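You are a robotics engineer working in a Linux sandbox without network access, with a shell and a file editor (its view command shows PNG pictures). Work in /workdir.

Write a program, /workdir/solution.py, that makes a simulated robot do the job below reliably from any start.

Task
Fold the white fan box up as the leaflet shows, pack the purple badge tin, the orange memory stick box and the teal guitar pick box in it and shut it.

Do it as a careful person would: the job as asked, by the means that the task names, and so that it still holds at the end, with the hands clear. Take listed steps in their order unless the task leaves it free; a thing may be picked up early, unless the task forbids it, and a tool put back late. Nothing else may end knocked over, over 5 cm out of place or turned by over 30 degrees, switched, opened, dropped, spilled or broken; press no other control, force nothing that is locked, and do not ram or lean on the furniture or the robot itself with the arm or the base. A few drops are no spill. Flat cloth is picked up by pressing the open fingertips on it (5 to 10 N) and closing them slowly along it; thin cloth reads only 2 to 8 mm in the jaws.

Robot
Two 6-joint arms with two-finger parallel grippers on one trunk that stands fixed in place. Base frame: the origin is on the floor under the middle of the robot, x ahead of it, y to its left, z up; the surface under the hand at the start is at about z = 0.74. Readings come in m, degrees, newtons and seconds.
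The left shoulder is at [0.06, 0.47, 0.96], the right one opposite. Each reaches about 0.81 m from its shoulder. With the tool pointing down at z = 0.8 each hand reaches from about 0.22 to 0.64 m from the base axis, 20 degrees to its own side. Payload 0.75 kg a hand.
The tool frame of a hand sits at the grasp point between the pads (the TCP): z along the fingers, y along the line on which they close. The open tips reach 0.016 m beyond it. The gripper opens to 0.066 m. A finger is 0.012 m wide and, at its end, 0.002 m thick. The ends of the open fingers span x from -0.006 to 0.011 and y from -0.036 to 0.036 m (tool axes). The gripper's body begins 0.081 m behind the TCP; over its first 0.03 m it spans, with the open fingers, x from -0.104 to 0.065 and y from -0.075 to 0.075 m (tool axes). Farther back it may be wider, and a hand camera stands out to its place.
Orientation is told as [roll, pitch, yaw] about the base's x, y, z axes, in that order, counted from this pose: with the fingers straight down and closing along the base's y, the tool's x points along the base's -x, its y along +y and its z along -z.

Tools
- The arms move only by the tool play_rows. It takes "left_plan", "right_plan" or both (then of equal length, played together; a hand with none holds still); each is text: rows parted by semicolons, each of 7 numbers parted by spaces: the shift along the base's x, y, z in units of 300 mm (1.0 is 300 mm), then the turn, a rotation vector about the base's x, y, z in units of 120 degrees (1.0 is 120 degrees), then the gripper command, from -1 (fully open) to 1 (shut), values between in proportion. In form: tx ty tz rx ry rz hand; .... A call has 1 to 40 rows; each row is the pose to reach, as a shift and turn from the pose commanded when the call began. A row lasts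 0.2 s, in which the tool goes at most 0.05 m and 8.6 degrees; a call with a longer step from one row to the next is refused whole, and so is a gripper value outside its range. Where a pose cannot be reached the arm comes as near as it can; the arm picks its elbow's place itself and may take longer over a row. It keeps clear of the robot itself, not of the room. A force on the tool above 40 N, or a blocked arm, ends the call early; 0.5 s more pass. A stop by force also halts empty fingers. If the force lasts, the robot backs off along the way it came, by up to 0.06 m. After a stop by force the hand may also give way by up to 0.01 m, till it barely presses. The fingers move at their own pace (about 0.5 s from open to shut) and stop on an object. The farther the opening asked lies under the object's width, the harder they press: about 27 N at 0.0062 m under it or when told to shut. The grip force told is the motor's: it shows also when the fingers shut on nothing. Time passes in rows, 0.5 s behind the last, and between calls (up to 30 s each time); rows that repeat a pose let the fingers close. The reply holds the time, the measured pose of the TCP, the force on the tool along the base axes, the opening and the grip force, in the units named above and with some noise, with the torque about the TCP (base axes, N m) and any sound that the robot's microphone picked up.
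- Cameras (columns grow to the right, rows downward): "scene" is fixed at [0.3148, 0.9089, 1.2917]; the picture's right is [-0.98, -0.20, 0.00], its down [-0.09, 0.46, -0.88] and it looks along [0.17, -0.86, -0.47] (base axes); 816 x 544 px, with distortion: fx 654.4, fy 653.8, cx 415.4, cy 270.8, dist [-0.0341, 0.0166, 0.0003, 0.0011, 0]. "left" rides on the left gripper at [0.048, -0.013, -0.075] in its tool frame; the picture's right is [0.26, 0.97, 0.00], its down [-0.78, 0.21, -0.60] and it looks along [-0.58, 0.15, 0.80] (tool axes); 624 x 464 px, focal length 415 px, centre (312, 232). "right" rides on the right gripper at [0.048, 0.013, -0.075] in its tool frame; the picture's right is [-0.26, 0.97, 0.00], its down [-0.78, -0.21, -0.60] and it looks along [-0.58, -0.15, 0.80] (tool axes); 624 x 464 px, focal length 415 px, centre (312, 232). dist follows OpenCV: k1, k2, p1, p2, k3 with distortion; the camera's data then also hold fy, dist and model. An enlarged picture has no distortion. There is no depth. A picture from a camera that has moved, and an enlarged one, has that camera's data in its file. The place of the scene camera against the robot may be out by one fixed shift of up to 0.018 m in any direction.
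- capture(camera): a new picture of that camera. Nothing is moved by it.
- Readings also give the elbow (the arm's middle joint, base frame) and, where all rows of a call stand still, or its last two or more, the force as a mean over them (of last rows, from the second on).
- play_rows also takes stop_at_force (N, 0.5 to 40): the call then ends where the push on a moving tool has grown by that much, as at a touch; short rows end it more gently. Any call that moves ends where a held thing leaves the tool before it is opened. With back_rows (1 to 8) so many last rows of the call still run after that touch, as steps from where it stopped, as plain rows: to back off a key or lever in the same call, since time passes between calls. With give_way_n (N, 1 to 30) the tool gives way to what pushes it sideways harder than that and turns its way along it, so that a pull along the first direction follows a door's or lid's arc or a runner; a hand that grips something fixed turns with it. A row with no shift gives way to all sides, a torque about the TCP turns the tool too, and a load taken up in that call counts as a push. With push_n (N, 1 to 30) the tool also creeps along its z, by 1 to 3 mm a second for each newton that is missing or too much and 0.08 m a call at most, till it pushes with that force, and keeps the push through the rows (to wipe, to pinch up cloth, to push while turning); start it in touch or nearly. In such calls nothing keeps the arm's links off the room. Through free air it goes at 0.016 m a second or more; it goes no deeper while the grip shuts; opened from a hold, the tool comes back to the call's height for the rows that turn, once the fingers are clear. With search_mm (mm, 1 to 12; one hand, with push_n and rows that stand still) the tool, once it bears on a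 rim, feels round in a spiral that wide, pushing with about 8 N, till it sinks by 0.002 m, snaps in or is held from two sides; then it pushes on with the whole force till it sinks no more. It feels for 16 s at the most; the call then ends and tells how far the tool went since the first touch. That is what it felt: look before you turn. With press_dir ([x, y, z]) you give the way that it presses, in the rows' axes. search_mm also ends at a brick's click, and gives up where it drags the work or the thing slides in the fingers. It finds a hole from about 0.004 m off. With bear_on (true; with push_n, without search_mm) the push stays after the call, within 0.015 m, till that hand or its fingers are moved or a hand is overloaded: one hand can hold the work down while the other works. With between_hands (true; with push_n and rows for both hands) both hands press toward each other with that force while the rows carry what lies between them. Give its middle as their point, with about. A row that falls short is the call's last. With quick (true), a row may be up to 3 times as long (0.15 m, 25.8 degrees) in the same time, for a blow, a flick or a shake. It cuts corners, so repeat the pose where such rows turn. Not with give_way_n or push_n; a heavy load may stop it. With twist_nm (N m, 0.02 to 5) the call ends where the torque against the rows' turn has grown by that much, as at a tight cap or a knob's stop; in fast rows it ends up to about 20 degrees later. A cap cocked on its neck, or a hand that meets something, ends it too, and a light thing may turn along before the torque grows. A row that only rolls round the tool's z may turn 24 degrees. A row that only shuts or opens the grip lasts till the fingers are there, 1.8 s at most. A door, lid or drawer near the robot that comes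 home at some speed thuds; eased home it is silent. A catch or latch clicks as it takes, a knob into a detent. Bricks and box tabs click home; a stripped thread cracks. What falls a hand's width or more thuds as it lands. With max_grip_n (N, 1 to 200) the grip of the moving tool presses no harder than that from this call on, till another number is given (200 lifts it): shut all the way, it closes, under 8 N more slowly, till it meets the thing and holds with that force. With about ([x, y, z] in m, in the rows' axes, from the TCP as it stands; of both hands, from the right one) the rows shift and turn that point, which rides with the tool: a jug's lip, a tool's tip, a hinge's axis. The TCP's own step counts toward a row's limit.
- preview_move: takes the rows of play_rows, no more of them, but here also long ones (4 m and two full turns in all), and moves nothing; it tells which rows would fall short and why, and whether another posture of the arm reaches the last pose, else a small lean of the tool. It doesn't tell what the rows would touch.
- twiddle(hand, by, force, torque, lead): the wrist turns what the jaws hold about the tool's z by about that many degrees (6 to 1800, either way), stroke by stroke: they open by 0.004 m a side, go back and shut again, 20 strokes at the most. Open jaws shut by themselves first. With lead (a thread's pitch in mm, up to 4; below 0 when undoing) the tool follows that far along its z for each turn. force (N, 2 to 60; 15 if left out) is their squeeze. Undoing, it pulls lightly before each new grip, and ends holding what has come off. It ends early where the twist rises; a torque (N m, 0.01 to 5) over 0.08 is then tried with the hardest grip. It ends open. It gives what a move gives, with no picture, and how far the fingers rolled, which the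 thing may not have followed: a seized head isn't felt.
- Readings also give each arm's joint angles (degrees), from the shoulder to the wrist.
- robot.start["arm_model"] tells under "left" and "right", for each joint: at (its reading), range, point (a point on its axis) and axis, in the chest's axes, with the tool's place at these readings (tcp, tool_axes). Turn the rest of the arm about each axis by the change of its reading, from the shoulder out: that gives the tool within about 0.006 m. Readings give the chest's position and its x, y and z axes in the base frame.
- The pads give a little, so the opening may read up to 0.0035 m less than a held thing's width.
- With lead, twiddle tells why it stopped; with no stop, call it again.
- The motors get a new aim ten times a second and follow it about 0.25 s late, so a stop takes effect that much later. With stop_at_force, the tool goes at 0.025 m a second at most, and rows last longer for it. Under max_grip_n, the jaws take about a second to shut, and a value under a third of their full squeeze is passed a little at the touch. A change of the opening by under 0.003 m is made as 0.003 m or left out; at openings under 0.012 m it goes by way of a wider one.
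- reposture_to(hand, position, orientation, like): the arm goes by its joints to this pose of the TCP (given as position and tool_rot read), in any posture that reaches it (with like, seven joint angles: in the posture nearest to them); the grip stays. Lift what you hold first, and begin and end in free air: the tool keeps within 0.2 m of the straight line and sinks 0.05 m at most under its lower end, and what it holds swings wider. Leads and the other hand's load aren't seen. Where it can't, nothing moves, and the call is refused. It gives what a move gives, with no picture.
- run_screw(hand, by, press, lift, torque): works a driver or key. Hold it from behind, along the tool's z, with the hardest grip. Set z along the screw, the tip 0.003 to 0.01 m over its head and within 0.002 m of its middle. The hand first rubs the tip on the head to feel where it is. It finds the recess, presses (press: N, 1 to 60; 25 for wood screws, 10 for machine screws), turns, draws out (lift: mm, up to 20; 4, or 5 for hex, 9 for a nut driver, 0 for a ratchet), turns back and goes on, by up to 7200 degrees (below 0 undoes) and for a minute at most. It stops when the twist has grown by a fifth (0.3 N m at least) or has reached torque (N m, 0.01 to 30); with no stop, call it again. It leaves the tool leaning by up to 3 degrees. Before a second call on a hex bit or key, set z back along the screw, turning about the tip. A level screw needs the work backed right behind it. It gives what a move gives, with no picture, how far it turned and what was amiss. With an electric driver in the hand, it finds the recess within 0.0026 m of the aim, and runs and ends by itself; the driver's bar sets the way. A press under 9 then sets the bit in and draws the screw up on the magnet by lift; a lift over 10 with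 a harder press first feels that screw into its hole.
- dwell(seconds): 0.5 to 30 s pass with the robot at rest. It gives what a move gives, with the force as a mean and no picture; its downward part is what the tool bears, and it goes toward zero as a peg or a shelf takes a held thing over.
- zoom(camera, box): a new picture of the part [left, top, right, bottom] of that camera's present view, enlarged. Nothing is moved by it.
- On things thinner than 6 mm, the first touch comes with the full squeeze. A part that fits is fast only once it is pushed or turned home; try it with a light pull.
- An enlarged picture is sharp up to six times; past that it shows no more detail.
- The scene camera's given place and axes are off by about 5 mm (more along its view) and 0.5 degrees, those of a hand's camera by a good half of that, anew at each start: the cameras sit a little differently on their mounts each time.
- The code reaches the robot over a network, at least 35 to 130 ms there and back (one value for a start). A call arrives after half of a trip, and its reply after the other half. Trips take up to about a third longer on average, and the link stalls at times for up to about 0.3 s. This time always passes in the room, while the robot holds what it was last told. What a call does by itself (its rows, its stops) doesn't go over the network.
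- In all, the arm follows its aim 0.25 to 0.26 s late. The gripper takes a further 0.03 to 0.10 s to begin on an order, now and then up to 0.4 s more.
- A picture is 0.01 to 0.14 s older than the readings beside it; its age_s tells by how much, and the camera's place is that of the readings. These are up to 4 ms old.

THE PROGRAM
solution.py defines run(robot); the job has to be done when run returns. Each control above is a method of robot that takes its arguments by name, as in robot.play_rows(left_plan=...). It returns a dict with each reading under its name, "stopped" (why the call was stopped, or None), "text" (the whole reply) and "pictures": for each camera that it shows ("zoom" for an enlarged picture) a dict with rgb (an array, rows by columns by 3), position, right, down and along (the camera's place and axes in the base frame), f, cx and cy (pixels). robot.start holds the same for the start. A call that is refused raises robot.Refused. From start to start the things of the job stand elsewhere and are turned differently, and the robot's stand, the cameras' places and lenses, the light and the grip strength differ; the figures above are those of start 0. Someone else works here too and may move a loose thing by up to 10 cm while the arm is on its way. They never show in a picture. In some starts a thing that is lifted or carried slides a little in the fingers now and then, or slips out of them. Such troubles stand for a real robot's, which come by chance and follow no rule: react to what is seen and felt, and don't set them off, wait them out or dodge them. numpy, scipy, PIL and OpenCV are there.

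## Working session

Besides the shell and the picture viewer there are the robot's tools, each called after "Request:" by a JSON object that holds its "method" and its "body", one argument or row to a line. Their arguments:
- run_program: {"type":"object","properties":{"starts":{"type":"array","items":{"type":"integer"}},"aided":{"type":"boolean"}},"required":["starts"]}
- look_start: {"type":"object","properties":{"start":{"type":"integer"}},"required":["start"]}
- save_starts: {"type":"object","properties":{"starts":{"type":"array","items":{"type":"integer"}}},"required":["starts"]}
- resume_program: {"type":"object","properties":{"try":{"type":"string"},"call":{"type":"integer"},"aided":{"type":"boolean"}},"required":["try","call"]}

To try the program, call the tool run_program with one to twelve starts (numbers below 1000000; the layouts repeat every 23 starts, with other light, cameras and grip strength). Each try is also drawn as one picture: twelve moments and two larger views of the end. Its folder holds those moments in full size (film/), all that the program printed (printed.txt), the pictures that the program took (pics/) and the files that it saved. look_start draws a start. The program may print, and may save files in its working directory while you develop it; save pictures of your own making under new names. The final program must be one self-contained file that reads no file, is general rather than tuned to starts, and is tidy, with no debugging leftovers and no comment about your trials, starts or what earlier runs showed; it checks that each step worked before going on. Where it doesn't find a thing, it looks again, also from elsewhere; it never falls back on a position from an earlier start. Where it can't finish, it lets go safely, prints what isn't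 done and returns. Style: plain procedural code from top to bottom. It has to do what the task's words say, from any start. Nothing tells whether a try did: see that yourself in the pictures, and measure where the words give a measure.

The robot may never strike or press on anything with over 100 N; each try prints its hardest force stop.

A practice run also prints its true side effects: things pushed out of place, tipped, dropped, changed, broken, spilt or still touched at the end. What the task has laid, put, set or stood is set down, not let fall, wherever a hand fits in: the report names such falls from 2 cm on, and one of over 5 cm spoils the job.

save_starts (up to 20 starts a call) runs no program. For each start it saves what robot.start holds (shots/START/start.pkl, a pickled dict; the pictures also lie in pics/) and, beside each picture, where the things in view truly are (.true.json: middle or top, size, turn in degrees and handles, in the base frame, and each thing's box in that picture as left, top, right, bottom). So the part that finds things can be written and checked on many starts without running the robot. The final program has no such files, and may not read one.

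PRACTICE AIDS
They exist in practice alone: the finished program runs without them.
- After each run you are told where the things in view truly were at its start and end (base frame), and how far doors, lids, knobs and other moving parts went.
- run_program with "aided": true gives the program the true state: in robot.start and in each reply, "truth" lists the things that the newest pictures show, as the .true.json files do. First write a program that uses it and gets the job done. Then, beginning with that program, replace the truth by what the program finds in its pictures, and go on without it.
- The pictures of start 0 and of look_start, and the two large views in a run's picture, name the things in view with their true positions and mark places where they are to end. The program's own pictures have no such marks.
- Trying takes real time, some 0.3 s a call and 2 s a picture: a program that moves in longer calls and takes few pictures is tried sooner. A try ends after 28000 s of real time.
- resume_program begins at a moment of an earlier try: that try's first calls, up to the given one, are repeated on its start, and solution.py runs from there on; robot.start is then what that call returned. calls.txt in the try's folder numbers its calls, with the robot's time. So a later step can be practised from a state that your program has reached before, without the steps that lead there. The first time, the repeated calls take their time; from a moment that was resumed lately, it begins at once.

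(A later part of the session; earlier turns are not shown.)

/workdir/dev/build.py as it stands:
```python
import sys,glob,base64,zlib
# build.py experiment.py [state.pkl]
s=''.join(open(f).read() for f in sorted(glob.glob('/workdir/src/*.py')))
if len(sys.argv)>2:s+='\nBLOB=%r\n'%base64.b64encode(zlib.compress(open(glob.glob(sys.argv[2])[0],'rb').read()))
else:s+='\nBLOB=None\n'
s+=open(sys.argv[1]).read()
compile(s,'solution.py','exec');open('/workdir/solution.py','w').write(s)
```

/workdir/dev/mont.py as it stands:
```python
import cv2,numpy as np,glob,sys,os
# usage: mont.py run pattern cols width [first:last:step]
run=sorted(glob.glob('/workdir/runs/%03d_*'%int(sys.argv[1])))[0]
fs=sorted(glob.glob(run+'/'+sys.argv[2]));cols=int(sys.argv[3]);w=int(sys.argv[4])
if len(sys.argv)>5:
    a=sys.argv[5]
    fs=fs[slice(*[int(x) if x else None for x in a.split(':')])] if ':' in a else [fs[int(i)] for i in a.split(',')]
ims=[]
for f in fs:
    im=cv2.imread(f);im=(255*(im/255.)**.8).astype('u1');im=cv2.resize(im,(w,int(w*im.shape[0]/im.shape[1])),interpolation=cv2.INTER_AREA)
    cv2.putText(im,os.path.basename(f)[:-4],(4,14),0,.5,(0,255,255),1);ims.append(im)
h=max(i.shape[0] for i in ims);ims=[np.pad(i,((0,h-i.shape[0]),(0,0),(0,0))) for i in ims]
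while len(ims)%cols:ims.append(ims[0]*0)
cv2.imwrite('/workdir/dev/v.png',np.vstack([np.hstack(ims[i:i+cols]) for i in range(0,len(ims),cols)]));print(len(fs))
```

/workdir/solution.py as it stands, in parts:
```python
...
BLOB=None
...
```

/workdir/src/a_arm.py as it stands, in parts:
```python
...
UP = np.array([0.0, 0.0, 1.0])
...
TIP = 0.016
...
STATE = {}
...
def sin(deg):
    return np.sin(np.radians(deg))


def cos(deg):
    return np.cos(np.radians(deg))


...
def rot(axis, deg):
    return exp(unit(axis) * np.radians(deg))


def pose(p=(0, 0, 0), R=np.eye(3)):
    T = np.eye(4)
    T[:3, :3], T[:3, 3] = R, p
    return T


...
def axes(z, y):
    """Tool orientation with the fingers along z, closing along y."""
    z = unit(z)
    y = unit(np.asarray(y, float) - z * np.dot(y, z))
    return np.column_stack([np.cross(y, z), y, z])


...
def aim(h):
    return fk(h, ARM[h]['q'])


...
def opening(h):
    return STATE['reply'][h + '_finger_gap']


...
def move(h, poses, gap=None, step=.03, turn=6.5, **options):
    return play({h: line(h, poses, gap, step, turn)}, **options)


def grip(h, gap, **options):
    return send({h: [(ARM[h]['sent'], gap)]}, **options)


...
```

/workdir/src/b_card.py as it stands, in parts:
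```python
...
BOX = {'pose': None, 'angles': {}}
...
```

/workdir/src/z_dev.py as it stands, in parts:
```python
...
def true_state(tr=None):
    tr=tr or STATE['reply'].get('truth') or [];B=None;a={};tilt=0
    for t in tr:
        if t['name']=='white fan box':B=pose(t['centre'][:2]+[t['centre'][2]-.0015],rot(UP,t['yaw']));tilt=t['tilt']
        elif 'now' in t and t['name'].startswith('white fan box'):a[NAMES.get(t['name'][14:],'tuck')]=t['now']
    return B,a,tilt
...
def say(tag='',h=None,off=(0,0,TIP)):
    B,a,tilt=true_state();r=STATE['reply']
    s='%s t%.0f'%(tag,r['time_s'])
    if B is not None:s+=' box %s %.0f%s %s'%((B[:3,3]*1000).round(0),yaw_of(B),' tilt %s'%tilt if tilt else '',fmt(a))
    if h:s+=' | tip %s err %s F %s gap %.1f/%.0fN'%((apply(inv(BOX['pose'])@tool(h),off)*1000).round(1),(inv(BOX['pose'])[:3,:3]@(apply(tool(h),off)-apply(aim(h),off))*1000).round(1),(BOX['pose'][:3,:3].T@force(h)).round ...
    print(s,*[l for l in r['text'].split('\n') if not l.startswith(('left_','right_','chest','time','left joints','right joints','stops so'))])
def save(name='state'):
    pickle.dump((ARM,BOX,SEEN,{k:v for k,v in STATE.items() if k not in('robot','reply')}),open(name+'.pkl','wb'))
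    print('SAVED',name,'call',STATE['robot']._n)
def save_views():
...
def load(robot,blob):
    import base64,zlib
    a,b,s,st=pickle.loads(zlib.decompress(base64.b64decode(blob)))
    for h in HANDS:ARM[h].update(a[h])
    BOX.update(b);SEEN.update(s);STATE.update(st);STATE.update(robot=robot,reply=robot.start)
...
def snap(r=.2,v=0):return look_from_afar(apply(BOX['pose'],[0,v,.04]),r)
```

```bash
cd /workdir && ls runs/009_start19 && python3 dev/mont.py 009 'o_*.png' 2 800; python3 -c "
import json;print(json.dumps(json.load(open('shots/19/pics/000_scene.true.json')),indent=None)[:6000])" ; ls shots/19 shots/19/pics
```

```text
calls.txt
film
film.png
o_020_left.png
o_037_right.png
o_039_scene.png
pics
printed.txt
solution.py
state.pkl
views.pkl
3
{"time_s": 0.0, "things": [{"name": "white fan box", "centre": [0.355, 0.093, 0.741], "size": [0.173, 0.138, 0.003], "yaw": -80.0, "tilt": 0, "foot_top_z": [0.74, 0.743], "box": [294, 290, 376, 335]}, {"name": "purple badge tin", "centre": [0.318, -0.175, 0.758], "size": [0.05, 0.05, 0.018], "yaw": -101.0, "tilt": 0, "foot_top_z": [0.749, 0.767], "box": [277, 364, 312, 392]}, {"name": "white fan box inside", "top": [0.357, 0.094, 0.743], "size": [0.146, 0.101], "yaw": -80.0}, {"name": "orange memory stick box", "centre": [0.382, -0.223, 0.757], "size": [0.07, 0.032, 0.017], "yaw": -120.0, "tilt": 0, "foot_top_z": [0.749, 0.766], "box": [313, 376, 358, 415]}, {"name": "teal guitar pick box", "centre": [0.46, -0.239, 0.757], "size": [0.052, 0.038, 0.017], "yaw": -104.0, "tilt": 0, "foot_top_z": [0.749, 0.766], "box": [373, 383, 408, 417]}, {"name": "white fan box front wall", "centre": [0.265, 0.078, 0.741], "moves": "turns", "axis": [-0.17, 0.99, 0.0], "pivot": [0.287, 0.082, 0.741], "now": -0.0, "shut_open": [90.0, 0.0],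 "box": [270, 296, 299, 338]}, {"name": "white fan box left side", "centre": [0.337, 0.201, 0.741], "moves": "turns", "axis": [0.99, 0.17, 0.0], "pivot": [0.341, 0.179, 0.741], "now": 0.0, "shut_open": [90.0, 0.0], "box": [294, 282, 361, 296]}, {"name": "white fan box back wall", "centre": [0.446, 0.109, 0.741], "moves": "turns", "axis": [0.17, -0.99, 0.0], "pivot": [0.423, 0.105, 0.741], "now": -0.0, "shut_open": [90.0, 0.0], "box": [362, 287, 401, 327]}, {"name": "white fan box wall top", "centre": [0.239, 0.074, 0.741], "moves": "turns", "axis": [-0.17, 0.99, 0.0], "pivot": [0.243, 0.074, 0.741], "now": -0.0, "shut_open": [90.0, 0.0], "box": [268, 298, 272, 338]}, {"name": "white fan box left front ear", "centre": [0.244, 0.185, 0.741], "handles": [[0.224, 0.172, 0.741]], "moves": "turns", "axis": [-0.17, 0.99, 0.0], "pivot": [0.272, 0.191, 0.741], "now": -0.0, "shut_open": [90.0, 0.0], "box": [266, 287, 296, 298]}, {"name": "white fan box right side", "centre": [0.373, -0.014, 0.741], "moves": "turns", "axis": [-0.99, -0.17, 0.0], "pivot": [0.37, 0.008, 0.741], "now": 0.0, "shut_open": [90.0, 0.0], "box": [300, 326, 379, 347]}, {"name": "white fan box inner wall", "centre": [0.214, 0.069, 0.741], "handles": [[0.2, 0.067, 0.741]], "moves": "turns", "axis": [-0.17, 0.99, 0.0], "pivot": [0.236, 0.073, 0.741], "now": -0.0, "shut_open": [90.0, 0.0], "box": [242, 298, 269, 339]}, {"name": "white fan box left back ear", "centre": [0.427, 0.216, 0.741], "handles": [[0.447, 0.21, 0.741]], "moves": "turns", "axis": [0.17, -0.99, 0.0], "pivot": [0.402, 0.213, 0.741], "now": 0.0, "shut_open": [90.0, 0.0], "box": [357, 281, 385, 290]}, {"name": "brown goods board", "centre": [0.386, -0.214, 0.744], "size": [0.15, 0.24, 0.009], "yaw": -113.0, "tilt": 0, "foot_top_z": [0.74, 0.749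], "box": [238, 358, 435, 450]}, {"name": "white fan box right front ear", "centre": [0.28, -0.03, 0.741], "handles": [[0.258, -0.029, 0.741]], "moves": "turns", "axis": [-0.17, 0.99, 0.0], "pivot": [0.309, -0.026, 0.741], "now": -0.0, "shut_open": [90.0, 0.0], "box": [266, 335, 302, 349]}, {"name": "white fan box right back ear", "centre": [0.463, 0.001, 0.741], "handles": [[0.481, 0.008, 0.741]], "moves": "turns", "axis": [0.17, -0.99, 0.0], "pivot": [0.438, -0.004, 0.741], "now": 0.0, "shut_open": [90.0, 0.0], "box": [375, 324, 406, 338]}]}
shots/19:
pics
start.pkl

shots/19/pics:
000_left.json
000_left.png
000_left.true.json
000_right.json
000_right.png
000_right.true.json
000_scene.json
000_scene.png
000_scene.true.json
```

View /workdir/dev/v.png

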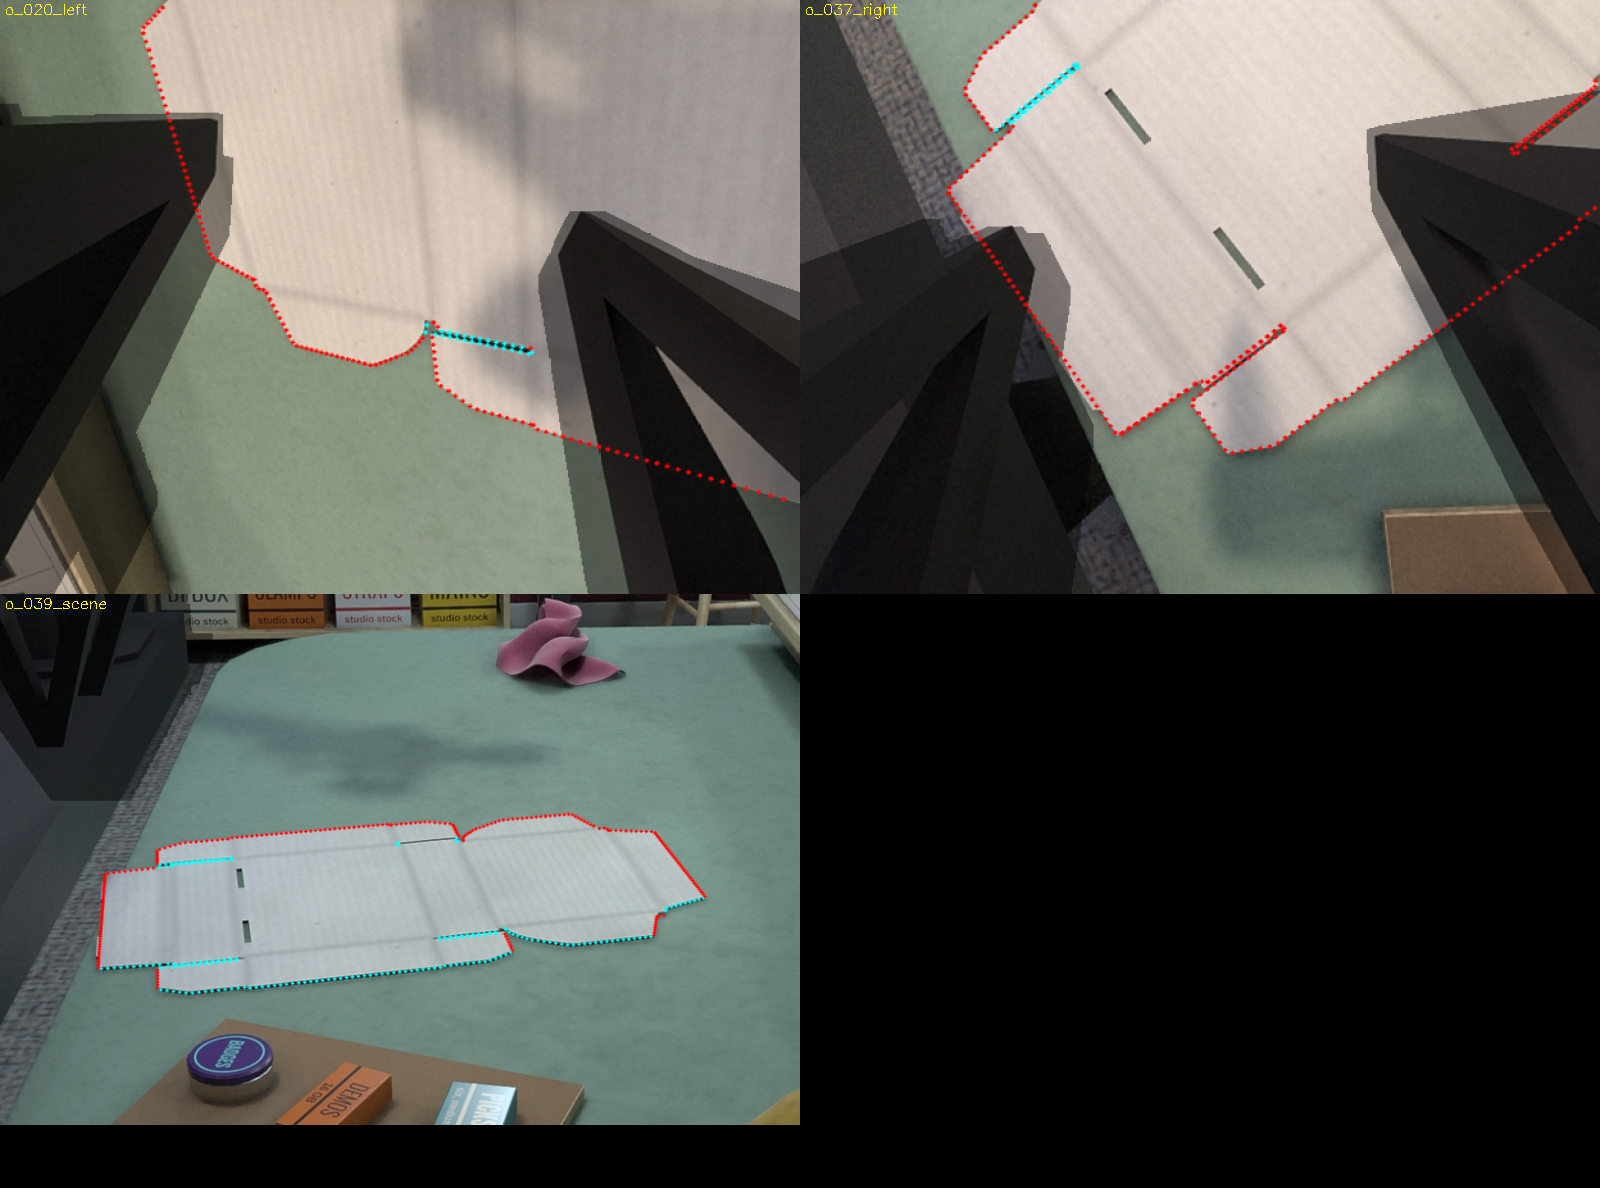

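View /workdir/dev/leaf.png

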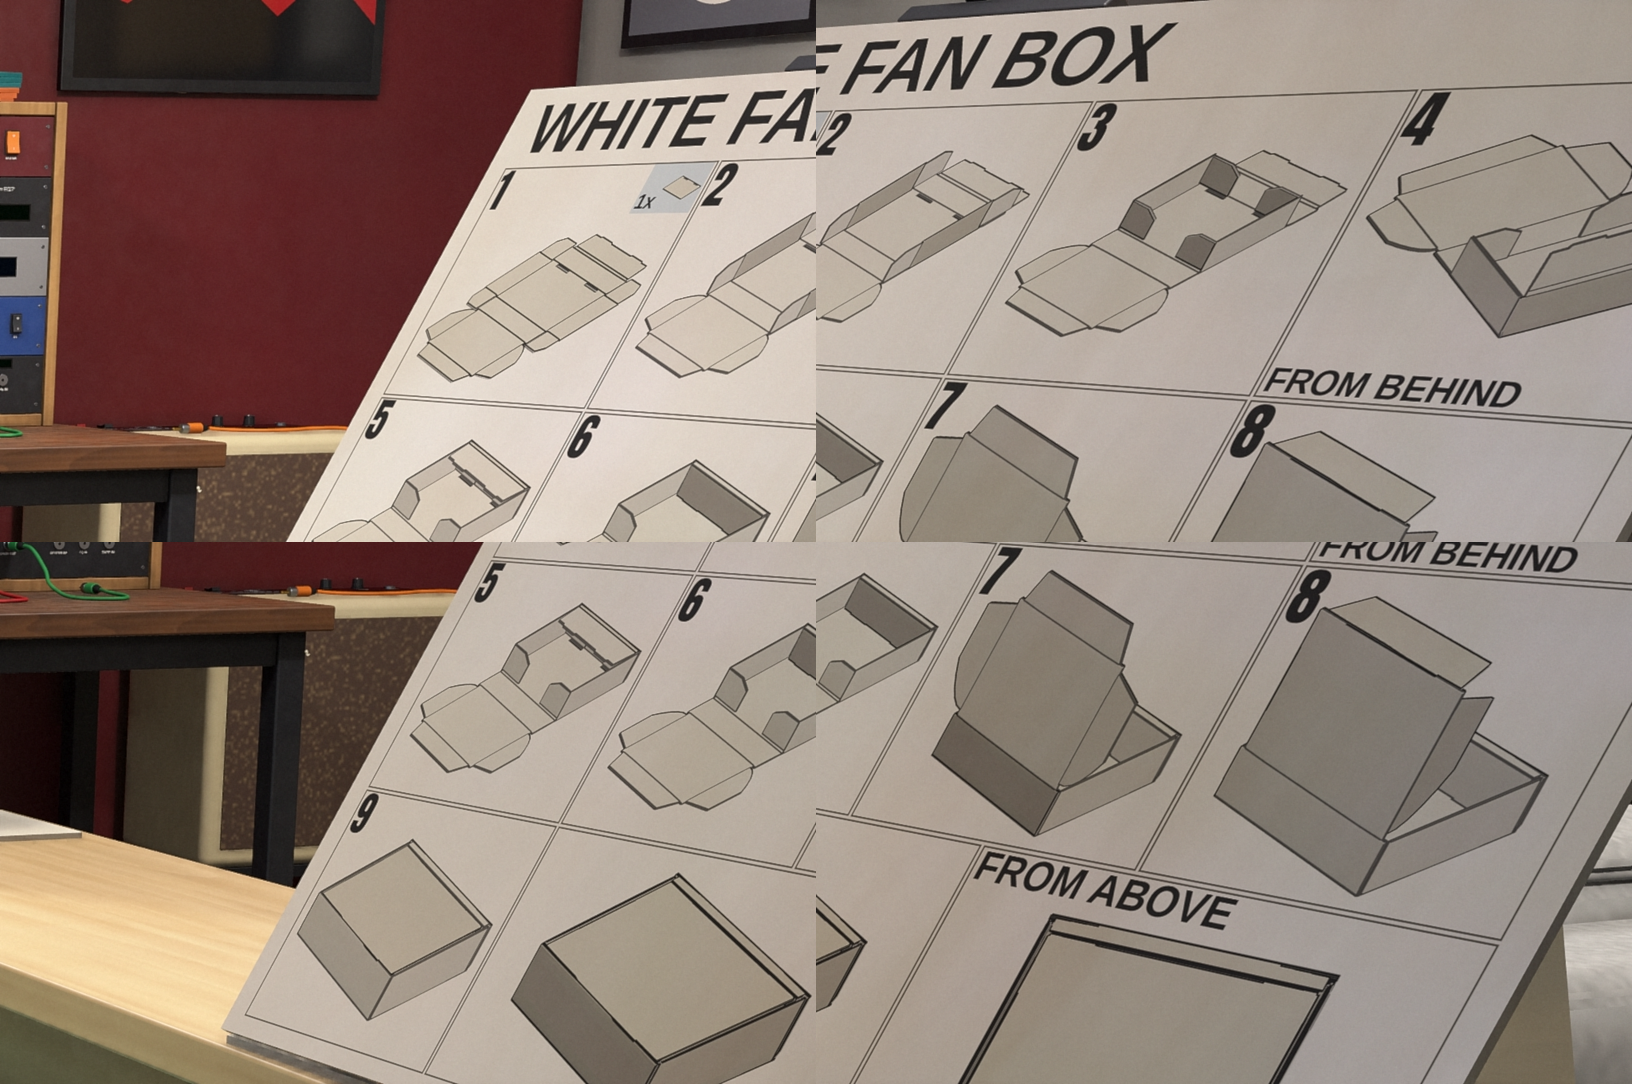

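```bash
cd /workdir && cat > dev/e6.py <<'E'
def run(robot):
    load(robot,BLOB)
    h='left';B=BOX['pose']
    def T(gap,tilt,z,u=-.074,v=0):
        # inner tip at (u,v,z); the outer finger is raised by tilt
        R=rot([0,1,0],tilt)@axes(-UP,[-1,0,0])
        return B@pose(np.array([u,v,z])-R@[0,-gap/2,TIP],R)
    off=lambda:(0,-opening(h)/2,TIP)
    move(h,[T(.066,-2,.04)],.066);move(h,[T(.066,-2,.008)],step=.01);say('hover',h,off())
    move(h,[T(.066,-2,.0)],step=.004);say('press',h,off())
    move(h,[T(.060,-2,.0)],.060);say('close',h,off())
    move(h,[T(.056,-2,.0)],.054,max_grip_n=5);say('close',h,off());snap(.15)
    for th in (10,20,35,50,70,90):
        e=np.array([.0125+.045*cos(th),.045*sin(th)]);g=np.linalg.norm(e);t=np.degrees(np.arctan2(e[1],e[0]))
        move(h,[T(g,min(t,50)-2,.0)],g-.004,turn=3);say('th%d'%th,h,off());snap(.15)
    grip(h,.066);say('open',h,off())
    move(h,[pose([0,0,.06])@aim(h)]);say('up',h,off());snap(.15)
    STATE['reply']=robot.dwell(seconds=5);say('later')
E
python3 dev/build.py dev/e6.py 'runs/009_*/state.pkl'
```

```text
(no output)
```

Request:
{"method": "resume_program", "body": {
  "try": "009_start19",
  "call": 39,
  "aided": true
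}}

```text
start 19: the program ran to its end; ended at 109 s after 22 calls; force stops 1, the hardest at 43 N; side effects: none; picture: runs/010_start19/film.png
truly, at the start (base frame, m): white fan box middle [0.355, 0.093, 0.741], turned -80.0 degrees; purple badge tin middle [0.318, -0.175, 0.758], turned -101.0 degrees; white fan box inside top [0.357, 0.094, 0.743], turned -80.0 degrees; orange memory stick box middle [0.382, -0.223, 0.757], turned -120.0 degrees; teal guitar pick box middle [0.46, -0.239, 0.757], turned -104.0 degrees; white fan box front wall middle [0.265, 0.078, 0.741], turned to -0.0 degrees (shut 90.0, open 0.0); white fan box left side middle [0.337, 0.201, 0.741], turned to 0.0 degrees (shut 90.0, open 0.0); white fan box back wall middle [0.446, 0.109, 0.741], turned to -0.0 degrees (shut 90.0, open 0.0); white fan box wall top middle [0.239, 0.074, 0.741], turned to -0.0 degrees (shut 90.0, open 0.0); white fan box left front ear middle [0.244, 0.185, 0.741], turned to -0.0 degrees (shut 90.0, open 0.0); white fan box right side middle [0.373, -0.014, 0.741], turned to 0.0 degrees (shut 90.0, open 0.0); white fan box inner wall middle [0.214, 0.069, 0.741], turned to -0.0 degrees (shut 90.0, open 0.0); white fan box left back ear middle [0.427, 0.216, 0.741], turned to 0.0 degrees (shut 90.0, open 0.0); brown goods board middle [0.386, -0.214, 0.744], turned -113.0 degrees; white fan box right front ear middle [0.28, -0.03, 0.741], turned to -0.0 degrees (shut 90.0, open 0.0); white fan box right back ear middle [0.463, 0.001, 0.741], turned to 0.0 degrees (shut 90.0, open 0.0)
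truly, at the end (base frame, m): white fan box middle [0.366, 0.075, 0.742], turned -79.0 degrees; purple badge tin middle [0.318, -0.175, 0.758], turned -101.0 degrees; white fan box inside top [0.367, 0.076, 0.743], turned -79.0 degrees; orange memory stick box middle [0.382, -0.223, 0.757], turned -120.0 degrees; teal guitar pick box middle [0.46, -0.239, 0.757], turned -104.0 degrees; white fan box left side middle [0.344, 0.182, 0.742], turned to 0.1 degrees (shut 90.0, open 0.0); white fan box left front ear middle [0.252, 0.164, 0.742], turned to 0.0 degrees (shut 90.0, open 0.0); white fan box left back ear middle [0.434, 0.2, 0.742], turned to 0.1 degrees (shut 90.0, open 0.0); white fan box front wall middle [0.276, 0.057, 0.742], turned to 0.0 degrees (shut 90.0, open 0.0); white fan box back wall middle [0.456, 0.093, 0.742], turned to 0.0 degrees (shut 90.0, open 0.0); white fan box wall top middle [0.25, 0.052, 0.742], turned to 0.0 degrees (shut 90.0, open 0.0); white fan box inner wall middle [0.225, 0.048, 0.742], turned to 0.0 degrees (shut 90.0, open 0.0); white fan box left lid wing middle [0.524, 0.207, 0.742], turned to 0.0 degrees (shut 90.0, open 0.0); white fan box right side middle [0.387, -0.032, 0.742], turned to 0.1 degrees (shut 90.0, open 0.0); white fan box lid middle [0.541, 0.11, 0.742], turned to -0.0 degrees (shut 90.0, open 0.0); white fan box right front ear middle [0.294, -0.05, 0.742], turned to 0.0 degrees (shut 90.0, open 0.0)
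truly, parts that move: white fan box front wall turns from 90 (shut) to 0 (open) degrees: -0 at the start, -0 to -0 on the way, 0 at the end; white fan box left side turns from 90 (shut) to 0 (open) degrees: 0 at the start, 0 to 0.1 on the way, 0.1 at the end; white fan box back wall turns from 90 (shut) to 0 (open) degrees: -0 at the start, -0 to -0 on the way, 0 at the end; white fan box wall top turns from 90 (shut) to 0 (open) degrees: -0 at the start, -0 to -0 on the way, 0 at the end; white fan box left front ear turns from 90 (shut) to 0 (open) degrees: -0 at the start, -0 to -0 on the way, 0 at the end; white fan box right side turns from 90 (shut) to 0 (open) degrees: 0 at the start, 0 to 0.1 on the way, 0.1 at the end; white fan box inner wall turns from 90 (shut) to 0 (open) degrees: -0 at the start, -0 to -0 on the way, 0 at the end; white fan box left back ear turns from 90 (shut) to 0 (open) degrees: 0 at the start, 0 to 0.1 on the way, 0.1 at the end
ENDED ['stopped in row 5 (left hand): the force on the tool passed its limit at 43 N (the readings are from after the stop); the commanded pose is now the measured one']
hover t88 box [365.  76. 740.] -79  | tip [-71.    1.4  17.1] err [3.2 1.4 9.1] F [ 6.  4. -4.] gap 65.5/0N
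press t89 box [365.  76. 740.] -79  | tip [-72.2   0.9   6.1] err [2.1 0.9 6.1] F [-5. -4.  2.] gap 65.5/0N
close t90 box [365.  76. 740.] -79  | tip [-69.3   2.8   7. ] err [4.9 2.9 7. ] F [-5. -3.  1.] gap 59.6/0N
close t91 box [365.  76. 740.] -79  | tip [-72.7   0.8   6.4] err [1.6 0.8 6.4] F [-4. -1.  1.] gap 55.4/0N
th10 t92 box [365.  76. 740.] -79  | tip [-72.7   0.3   8.3] err [3.8 0.3 8.1] F [-5. -3.  2.] gap 52.4/0N
th20 t94 box [365.  76. 740.] -79  | tip [-73.6   1.1   8.1] err [2.6 1.1 7.5] F [-6. -2.  2.] gap 52.4/0N
th35 t96 box [365.  76. 740.] -79  | tip [-71.1   1.3   8.3] err [4.4 1.3 7.6] F [-7. -3.  2.] gap 52.4/0N
th50 t98 box [365.  76. 740.] -79  | tip [-72.5   1.9   9.1] err [3.7 1.9 7.5] F [-8. -4.  2.] gap 48.5/0N
th70 t99 box [365.  76. 740.] -79  | tip [-72.1   1.7   9.4] err [3.7 1.7 7.5] F [-9. -4.  2.] gap 45.5/0N
th90 t100 box [365.  76. 740.] -79  | tip [-72.8   1.9   9.1] err [3.  1.9 7.2] F [-9. -4.  3.] gap 41.4/0N
open t102 box [366.  75. 740.] -79  | tip [-67.1   2.4   4.4] err [ 1.1  2.4 10.8] F [-9. -4.  9.] gap 63.9/0N
up t103 box [366.  75. 740.] -79  | tip [-63.2   0.4  58.9] err [4.5 0.4 5.9] F [ 7.  3. -5.] gap 65.5/0N
later t108 box [366.  75. 740.] -79
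```

```bash
cd /workdir && sed -n 34,44p runs/009_start19/calls.txt | cut -c1-250; echo; sed -n 36,46p runs/010_start19/calls.txt | cut -c1-700
```

```text
34 69.6 s capture
35 72.7 s play_rows
36 72.8 s capture
37 78.8 s play_rows
38 79.0 s zoom
39 82.4 s play_rows
40 83.9 s play_rows
41 84.7 s play_rows
42 85.5 s play_rows
43 86.3 s play_rows
44 87.2 s play_rows

36 72.8 s capture
37 78.8 s play_rows
38 79.0 s zoom
39 82.4 s play_rows
40 84.0 s play_rows
41 87.8 s play_rows
42 88.9 s play_rows
43 89.7 s play_rows
44 91.0 s play_rows
45 91.2 s zoom
46 92.5 s play_rows
```

```bash
cd /workdir && sed -i "s/STATE\['robot'\]._n)$/STATE['robot']._n-1)/" src/z_dev.py && grep -n "_n" src/z_dev.py | head; python3 dev/build.py dev/e6.py 'runs/009_*/state.pkl'
```

```text
22:    print('SAVED',name,'call',STATE['robot']._n-1)
34:    if name:cv2.imwrite('o_%03d_%s.png'%(STATE['robot']._n,name),im)
```

Request:
{"method": "resume_program", "body": {
  "try": "009_start19",
  "call": 38,
  "aided": true
}}

```text
start 19: the program ran to its end; ended at 104 s after 22 calls; force stops 0; side effects: none; picture: runs/011_start19/film.png
truly, at the start (base frame, m): white fan box middle [0.355, 0.093, 0.741], turned -80.0 degrees; purple badge tin middle [0.318, -0.175, 0.758], turned -101.0 degrees; white fan box inside top [0.357, 0.094, 0.743], turned -80.0 degrees; orange memory stick box middle [0.382, -0.223, 0.757], turned -120.0 degrees; teal guitar pick box middle [0.46, -0.239, 0.757], turned -104.0 degrees; white fan box front wall middle [0.265, 0.078, 0.741], turned to -0.0 degrees (shut 90.0, open 0.0); white fan box left side middle [0.337, 0.201, 0.741], turned to 0.0 degrees (shut 90.0, open 0.0); white fan box back wall middle [0.446, 0.109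, 0.741], turned to -0.0 degrees (shut 90.0, open 0.0); white fan box wall top middle [0.239, 0.074, 0.741], turned to -0.0 degrees (shut 90.0, open 0.0); white fan box left front ear middle [0.244, 0.185, 0.741], turned to -0.0 degrees (shut 90.0, open 0.0); white fan box right side middle [0.373, -0.014, 0.741], turned to 0.0 degrees (shut 90.0, open 0.0); white fan box inner wall middle [0.214, 0.069, 0.741], turned to -0.0 degrees (shut 90.0, open 0.0); white fan box left back ear middle [0.427, 0.216, 0.741], turned to 0.0 degrees (shut 90.0, open 0.0); brown goods board middle [0.386, -0.214, 0.744], turned -113.0 degrees; white fan box right front ear middle [0.28, -0.03, 0.741], turned to -0.0 degrees (shut 90.0, open 0.0); white fan box right back ear middle [0.463, 0.001, 0.741], turned to 0.0 degrees (shut 90.0, open 0.0)
truly, at the end (base frame, m): white fan box middle [0.354, 0.087, 0.742], turned -81.0 degrees; purple badge tin middle [0.318, -0.175, 0.758], turned -101.0 degrees; white fan box inside top [0.356, 0.087, 0.743], turned -81.0 degrees; orange memory stick box middle [0.382, -0.223, 0.757], turned -120.0 degrees; teal guitar pick box middle [0.46, -0.239, 0.757], turned -104.0 degrees; white fan box left side middle [0.336, 0.195, 0.742], turned to 0.0 degrees (shut 90.0, open 0.0); white fan box left back ear middle [0.426, 0.209, 0.742], turned to 0.5 degrees (shut 90.0, open 0.0); white fan box left front ear middle [0.243, 0.179, 0.742], turned to 0.8 degrees (shut 90.0, open 0.0); white fan box back wall middle [0.444, 0.102, 0.742], turned to -0.0 degrees (shut 90.0, open 0.0); white fan box front wall middle [0.263, 0.072, 0.742], turned to 0.6 degrees (shut 90.0, open 0.0); white fan box wall top middle [0.238, 0.068, 0.742], turned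 to -0.1 degrees (shut 90.0, open 0.0); white fan box inner wall middle [0.213, 0.064, 0.742], turned to -0.1 degrees (shut 90.0, open 0.0); white fan box left lid wing middle [0.517, 0.214, 0.742], turned to 0.0 degrees (shut 90.0, open 0.0); white fan box right side middle [0.371, -0.021, 0.742], turned to 0.2 degrees (shut 90.0, open 0.0); white fan box lid middle [0.53, 0.116, 0.742], turned to 0.1 degrees (shut 90.0, open 0.0); white fan box right back ear middle [0.461, -0.006, 0.742], turned to 0.3 degrees (shut 90.0, open 0.0)
truly, parts that move: white fan box front wall turns from 90 (shut) to 0 (open) degrees: -0 at the start, -0 to 0.6 on the way, 0.6 at the end; white fan box left side turns from 90 (shut) to 0 (open) degrees: 0 at the start, 0 to 9.4 on the way, 0 at the end; white fan box back wall turns from 90 (shut) to 0 (open) degrees: -0 at the start, -1.3 to -0 on the way, -0 at the end; white fan box wall top turns from 90 (shut) to 0 (open) degrees: -0 at the start, -0.1 to -0 on the way, -0.1 at the end; white fan box left front ear turns from 90 (shut) to 0 (open) degrees: -0 at the start, -0 to 0.8 on the way, 0.8 at the end; white fan box right side turns from 90 (shut) to 0 (open) degrees: 0 at the start, 0 to 0.2 on the way, 0.2 at the end; white fan box inner wall turns from 90 (shut) to 0 (open) degrees: -0 at the start, -0.1 to -0 on the way, -0.1 at the end; white fan box left back ear turns from 90 (shut) to 0 (open) degrees: 0 at the start, 0 to 0.5 on the way, 0.5 at the end
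hover t83 box [355.  93. 740.] -80  | tip [-76.   -1.4   6. ] err [-2.  -1.4 -2. ] F [ 0. -0.  3.] gap 66.0/0N
press t84 box [356.  91. 740.] -81  | tip [-73.6  -0.6   3.2] err [ 0.9 -0.5  3.2] F [-7. -3. 16.] gap 65.1/0N
close t85 box [357.  91. 740.] -81 sL=1 | tip [-73.1   0.4   3.2] err [0.7 0.5 3.2] F [-10.  -7.  17.] gap 60.3/1N
close t86 box [359.  89. 740.] -81  | tip [-71.6   1.7   3.2] err [0.9 1.7 3.2] F [-9. -6. 18.] gap 59.1/4N
th10 t88 box [359.  88. 740.] -81 sL=9 | tip [-70.7   2.1   3.6] err [2.4 2.1 3.7] F [-6. -3. 12.] gap 59.1/4N
th20 t89 box [359.  89. 740.] -81  | tip [-72.    2.6   3.7] err [3.6 2.6 3.3] F [-3. -1.  9.] gap 53.6/0N
th35 t91 box [358.  90. 740.] -81  | tip [-73.3   2.1   4. ] err [3.1 2.1 2.9] F [-3. -2.  7.] gap 50.4/0N
th50 t93 box [358.  90. 740.] -81  | tip [-73.2   2.3   4.2] err [2.4 2.3 3. ] F [-6. -2.  9.] gap 49.9/0N
th70 t94 box [358.  91. 740.] -81  | tip [-73.9   1.9   4.4] err [1.4 1.9 2.9] F [-6. -2.  9.] gap 46.5/0N
th90 t96 box [358.  91. 740.] -81  | tip [-74.9   2.1   4.6] err [0.5 2.1 2.9] F [-10.  -4.  11.] gap 42.3/0N
open t97 box [359.  89. 740.] -81  | tip [-71.1   3.2   4.1] err [-2.5  3.2 10.2] F [-12.  -5.  20.] gap 63.0/0N
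up t98 box [354.  85. 785.] -81 B=-1 | tip [-68.1  -1.9  49. ] err [-0.5 -1.9 -3.8] F [11.  4. -4.] gap 66.0/0N
later t104 box [354.  87. 740.] -81 feL=1 F=1
```

```bash
cd /workdir && ls runs/011_start19/pics | tr '\n' ' '; python3 dev/mont.py 011 'pics/*zoom*.png' 3 600 -8::1
```

```text
050_zoom.json 050_zoom.png 057_zoom.json 057_zoom.png 059_zoom.json 059_zoom.png 061_zoom.json 061_zoom.png 064_zoom.json 064_zoom.png 066_zoom.json 066_zoom.png 069_zoom.json 069_zoom.png 071_zoom.json 071_zoom.png 074_zoom.json 074_zoom.png 8
```

View /workdir/dev/v.png

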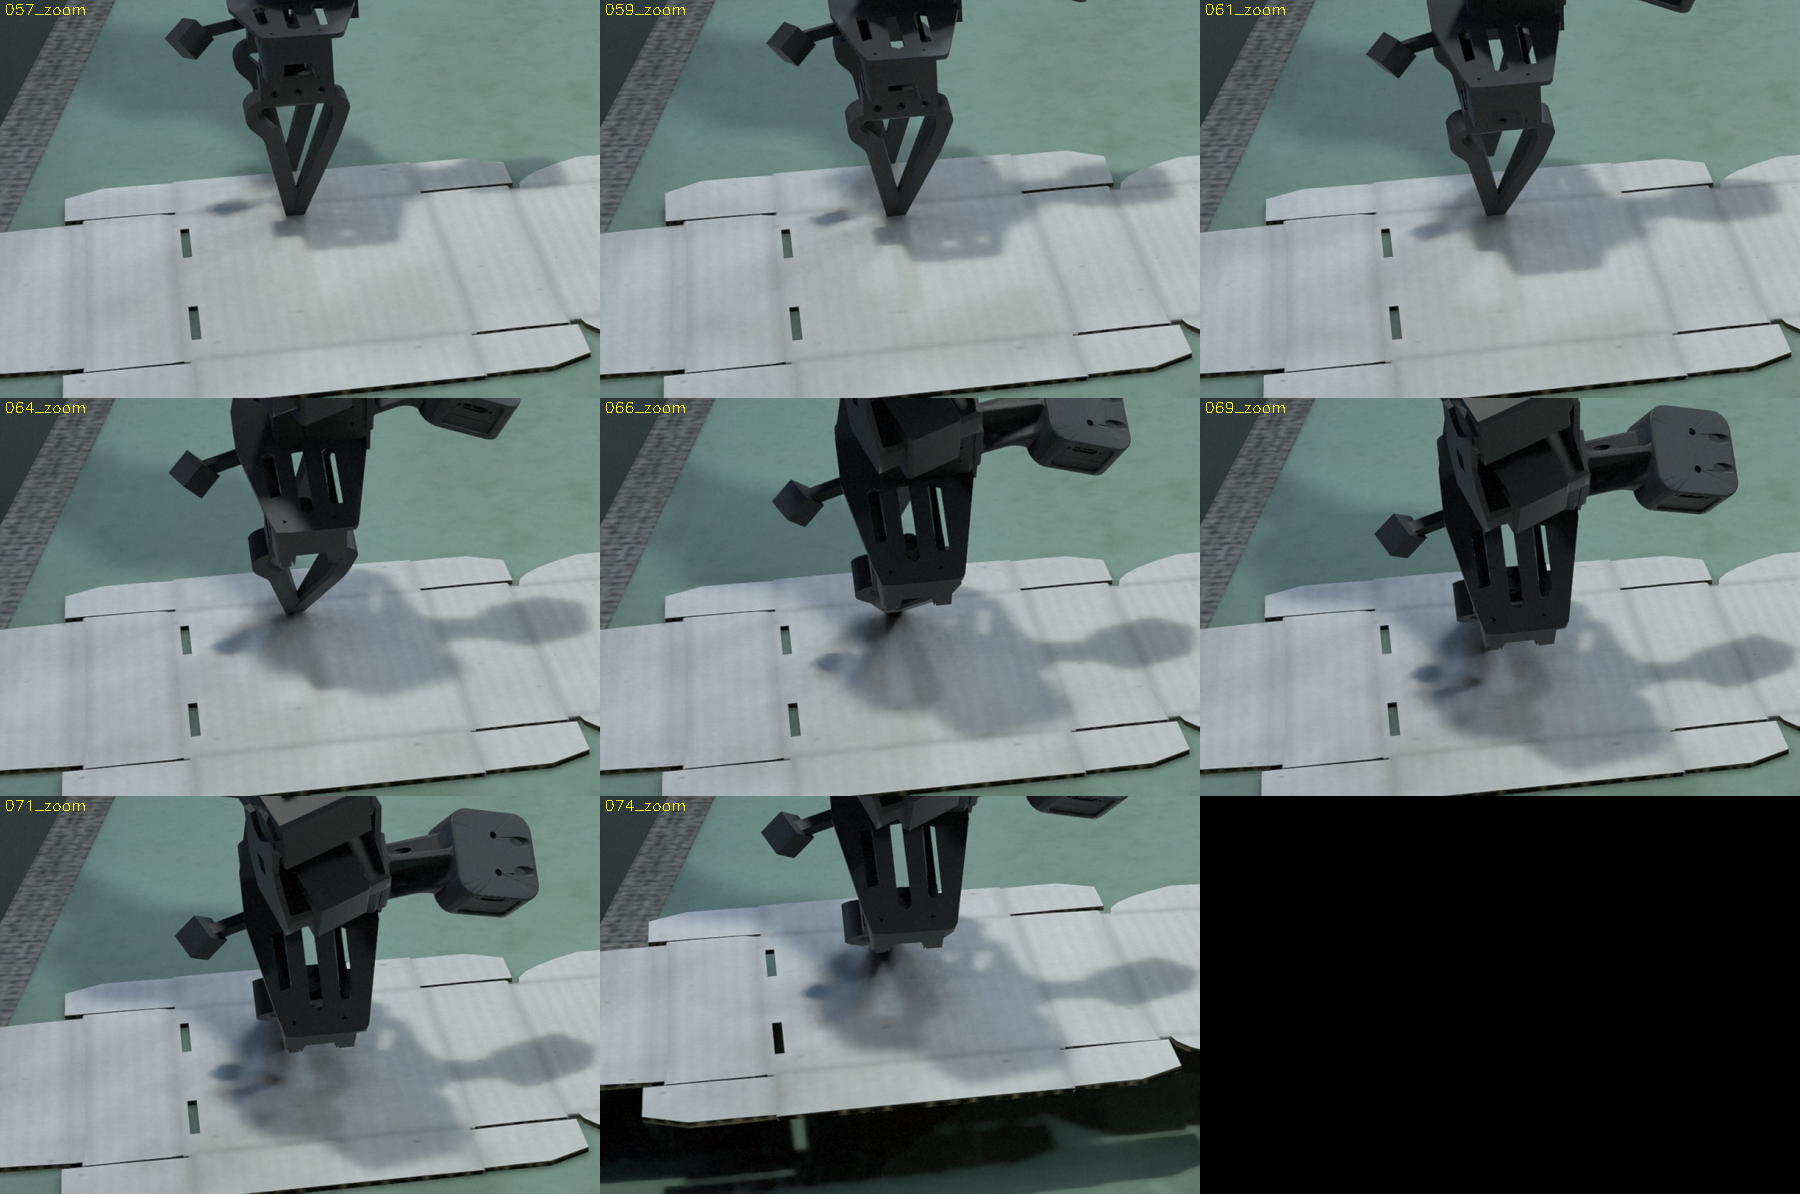

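```bash
cd /workdir && cat > dev/e6.py <<'E'
def run(robot):
    load(robot,BLOB)
    h='left'
    for N,top in ((8,30),(14,45),(14,75)):
        B0,a,_=true_state();B=BOX['pose']=pose([0,0.0015,-.0005])@B0
        if a['sideL']>4:break
        def T(gap,tilt,z,u=-.074,v=0):
            R=rot([0,1,0],tilt)@axes(-UP,[-1,0,0])
            return B@pose(np.array([u,v,z])-R@[0,-gap/2,TIP],R)
        off=lambda:(0,-opening(h)/2,TIP)
        move(h,[T(.066,-2.5,.04)],.066);move(h,[T(.066,-2.5,.008)],step=.01)
        move(h,[T(.066,-2.5,.002)],step=.004);say('press',h,off())
        move(h,[T(.059,-2.5,.002)]*3,.05,max_grip_n=N);say('close',h,off())
        for th in np.arange(5,top+1,5 if top<40 else 10):
            e=np.array([.0135+.045*cos(th),.045*sin(th)]);g=np.linalg.norm(e);t=np.degrees(np.arctan2(e[1],e[0]))
            move(h,[T(g,min(t,45)-2.5,.002)],g-.009,turn=3);say('th%d'%th,h,off())
        move(h,[pose([0,0,.012])@aim(h)],.066);say('open',h,off())
        move(h,[pose([0,0,.06])@aim(h)]);say('up',h,off());snap(.15)
    STATE['reply']=robot.dwell(seconds=5);say('later')
E
python3 dev/build.py dev/e6.py 'runs/009_*/state.pkl'
```

```text
(no output)
```

Request:
{"method": "resume_program", "body": {
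  "try": "009_start19",
  "call": 38,
  "aided": true
}}

```text
start 19: the program ran to its end; ended at 131 s after 41 calls; force stops 0; side effects: none; picture: runs/012_start19/film.png
truly, at the start (base frame, m): white fan box middle [0.355, 0.093, 0.741], turned -80.0 degrees; purple badge tin middle [0.318, -0.175, 0.758], turned -101.0 degrees; white fan box inside top [0.357, 0.094, 0.743], turned -80.0 degrees; orange memory stick box middle [0.382, -0.223, 0.757], turned -120.0 degrees; teal guitar pick box middle [0.46, -0.239, 0.757], turned -104.0 degrees; white fan box front wall middle [0.265, 0.078, 0.741], turned to -0.0 degrees (shut 90.0, open 0.0); white fan box left side middle [0.337, 0.201, 0.741], turned to 0.0 degrees (shut 90.0, open 0.0); white fan box back wall middle [0.446, 0.109, 0.741], turned to -0.0 degrees (shut 90.0, open 0.0); white fan box wall top middle [0.239, 0.074, 0.741], turned to -0.0 degrees (shut 90.0, open 0.0); white fan box left front ear middle [0.244, 0.185, 0.741], turned to -0.0 degrees (shut 90.0, open 0.0); white fan box right side middle [0.373, -0.014, 0.741], turned to 0.0 degrees (shut 90.0, open 0.0); white fan box inner wall middle [0.214, 0.069, 0.741], turned to -0.0 degrees (shut 90.0, open 0.0); white fan box left back ear middle [0.427, 0.216, 0.741], turned to 0.0 degrees (shut 90.0, open 0.0); brown goods board middle [0.386, -0.214, 0.744], turned -113.0 degrees; white fan box right front ear middle [0.28, -0.03, 0.741], turned to -0.0 degrees (shut 90.0, open 0.0); white fan box right back ear middle [0.463, 0.001, 0.741], turned to 0.0 degrees (shut 90.0, open 0.0)
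truly, at the end (base frame, m): white fan box middle [0.369, 0.065, 0.741], turned -81.0 degrees; purple badge tin middle [0.318, -0.175, 0.758], turned -101.0 degrees; white fan box inside top [0.37, 0.065, 0.743], turned -81.0 degrees; orange memory stick box middle [0.382, -0.223, 0.757], turned -120.0 degrees; teal guitar pick box middle [0.46, -0.239, 0.757], turned -104.0 degrees; white fan box left side middle [0.351, 0.173, 0.742], turned to 1.8 degrees (shut 90.0, open 0.0); white fan box left back ear middle [0.441, 0.187, 0.742], turned to 0.0 degrees (shut 90.0, open 0.0); white fan box left front ear middle [0.258, 0.157, 0.742], turned to -0.0 degrees (shut 90.0, open 0.0); white fan box front wall middle [0.278, 0.05, 0.742], turned to 0.1 degrees (shut 90.0, open 0.0); white fan box back wall middle [0.459, 0.08, 0.741], turned to -0.0 degrees (shut 90.0, open 0.0); white fan box wall top middle [0.253, 0.046, 0.742], turned to -0.0 degrees (shut 90.0, open 0.0); white fan box inner wall middle [0.228, 0.042, 0.742], turned to -0.0 degrees (shut 90.0, open 0.0); white fan box left lid wing middle [0.531, 0.192, 0.742], turned to 0.0 degrees (shut 90.0, open 0.0); white fan box right side middle [0.386, -0.043, 0.742], turned to 0.0 degrees (shut 90.0, open 0.0); white fan box lid middle [0.545, 0.094, 0.741], turned to 0.0 degrees (shut 90.0, open 0.0); white fan box right back ear middle [0.476, -0.028, 0.742], turned to 0.0 degrees (shut 90.0, open 0.0)
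truly, parts that move: white fan box front wall turns from 90 (shut) to 0 (open) degrees: -0 at the start, -0 to 0.1 on the way, 0.1 at the end; white fan box left side turns from 90 (shut) to 0 (open) degrees: 0 at the start, 0 to 15.3 on the way, 1.8 at the end; white fan box back wall turns from 90 (shut) to 0 (open) degrees: -0 at the start, -0 to -0 on the way, -0 at the end; white fan box wall top turns from 90 (shut) to 0 (open) degrees: -0 at the start, -0 to -0 on the way, -0 at the end; white fan box left front ear turns from 90 (shut) to 0 (open) degrees: -0 at the start, -0 to -0 on the way, -0 at the end; white fan box right side turns from 90 (shut) to 0 (open) degrees: 0 at the start, 0 to 0 on the way, 0 at the end; white fan box inner wall turns from 90 (shut) to 0 (open) degrees: -0 at the start, -0 to -0 on the way, -0 at the end; white fan box left back ear turns from 90 (shut) to 0 (open) degrees: 0 at the start, 0 to 0 on the way, 0 at the end
   71.3] err [ 1.4  1.  -1.2] F [-0. -0. -6.] gap 66.0/0N
press t98 box [360.  88. 740.] -81  | tip [-74.9  -0.4   2.8] err [-0.8 -0.4  0.8] F [-4. -2.  8.] gap 65.8/0N
close t99 box [362.  84. 740.] -81 sL=1 | tip [-79.8   0.5   2.9] err [-2.1  0.5  1.1] F [-7. -4.  8.] gap 51.7/4N
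th5 t100 box [362.  83. 740.] -81 sL=6 | tip [-79.    1.3   2.9] err [-1.4  1.3  0.8] F [-8. -4.  8.] gap 51.3/3N
th15 t102 box [363.  82. 740.] -81 sL=2 | tip [-78.3   1.6   3. ] err [-0.3  1.6  0.4] F [-6. -4.  5.] gap 50.1/0N
th25 t103 box [363.  82. 740.] -81 sL=2 | tip [-78.5   1.7   3.3] err [-0.9  1.7  0.2] F [-5. -3.  6.] gap 50.1/0N
th35 t104 box [362.  83. 740.] -81 sL=2 | tip [-79.1   1.4   3.7] err [-0.7  1.4 -0.4] F [-6. -2.  4.] gap 46.9/0N
th45 t105 box [362.  83. 740.] -81 sL=2 | tip [-78.8   1.7   3.8] err [-1.2  1.7 -0.5] F [-9. -4.  5.] gap 46.7/0N
open t107 box [364.  78. 740.] -81 sL=2 | tip [-69.7  -1.2   7.8] err [-0.1 -1.2 -3.4] F [ 5.  2. -5.] gap 65.8/0N
up t108 box [364.  78. 740.] -81 sL=2 | tip [-69.9  -1.7  68.4] err [-0.3 -1.7 -2.8] F [ 0.  0. -4.] gap 65.8/0N
press t112 box [364.  78. 740.] -81 sL=2 | tip [-74.7  -1.2   2.8] err [-0.4 -1.2  0.8] F [-4. -3. 10.] gap 65.3/0N
close t114 box [367.  72. 740.] -81 sL=2 | tip [-77.8   1.5   2.9] err [0.  1.5 1.1] F [-7. -4.  9.] gap 51.3/5N
th5 t114 box [367.  71. 740.] -81 sL=6 | tip [-77.6   2.    2.8] err [0.3 2.  0.8] F [-6. -4.  7.] gap 50.8/3N
th15 t116 box [367.  71. 740.] -81 sL=2 | tip [-77.5   2.1   3. ] err [0.5 2.1 0.3] F [-4. -2.  4.] gap 49.9/1N
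th25 t117 box [367.  71. 740.] -81 sL=2 | tip [-77.8   1.8   3.5] err [-0.1  1.8  0.4] F [-5. -3.  4.] gap 49.9/0N
th35 t118 box [366.  72. 740.] -81 sL=2 | tip [-78.9   1.3   3.5] err [-0.4  1.3 -0.6] F [-5. -4.  7.] gap 46.7/0N
th45 t119 box [366.  72. 740.] -81 sL=2 | tip [-78.8   1.3   3.9] err [-1.2  1.3 -0.5] F [-8. -2.  6.] gap 46.7/0N
th55 t121 box [366.  72. 740.] -81 sL=2 | tip [-78.4   1.6   4.1] err [-1.6  1.6 -0.3] F [-9. -3.  6.] gap 46.5/0N
th65 t122 box [366.  72. 740.] -81 sL=2 | tip [-79.6   1.1   4.3] err [-2.2  1.1 -0.8] F [-11.  -5.   5.] gap 43.0/0N
th75 t123 box [367.  71. 740.] -81 sL=2 | tip [-78.6   1.    4.3] err [-1.9  1.  -0.2] F [-9. -5.  5.] gap 42.8/0N
open t124 box [369.  65. 740.] -81 sL=2 | tip [-72.   -2.1   4.9] err [-3.8 -2.1 -3.9] F [11.  5. -5.] gap 65.8/0N
up t125 box [369.  65. 740.] -81 sL=2 | tip [-66.7  -0.7  63.5] err [ 1.6 -0.7 -5.2] F [-0. -0. -4.] gap 65.8/0N
later t131 box [369.  65. 740.] -81 sL=2
```

```bash
cd /workdir && head -10 runs/012_start19/printed.txt
```

```text
press t84 box [357.  91. 740.] -81  | tip [-73.9  -1.3   3.7] err [ 0.4 -1.3  1.7] F [-5. -2. 11.] gap 65.5/0N
close t85 box [359.  90. 740.] -81  | tip [-72.7   0.7   3.8] err [1.1 0.7 1.8] F [-9. -6. 14.] gap 59.3/8N
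th5 t86 box [359.  90. 740.] -81 sL=5 | tip [-72.8   0.7   3.8] err [0.8 0.7 1.8] F [-9. -5. 11.] gap 59.3/7N
th10 t87 box [359.  90. 740.] -81 sL=10 | tip [-72.8   0.9   4.1] err [0.8 0.9 2.1] F [-8. -4. 11.] gap 59.1/7N
th15 t88 box [359.  90. 740.] -81 sL=15 | tip [-72.6   0.9   4.2] err [1.1 0.9 2.2] F [-7. -4. 10.] gap 58.7/6N
th20 t90 box [358.  91. 740.] -81  | tip [-74.9   0.6   4.1] err [2.6 0.6 1.3] F [-2. -1.  6.] gap 50.6/0N
th25 t91 box [358.  93. 740.] -81  | tip [-76.4   0.5   4.1] err [2.3 0.5 0.7] F [-5. -2.  7.] gap 47.6/0N
th30 t92 box [358.  93. 740.] -81  | tip [-76.4   0.4   4.3] err [2.  0.4 0.6] F [-4. -2.  7.] gap 47.6/0N
open t93 box [360.  88. 740.] -81  | tip [-72.1   0.    8.9] err [-2.3  0.  -3.5] F [ 3.  2. -4.] gap 66.0/0N
up t94 box [360.  88. 740.] -81  | tip [-68.4   1.   71.3] err [ 1.4  1.  -1.2] F [-0. -0. -6.] gap 66.0/0N
```

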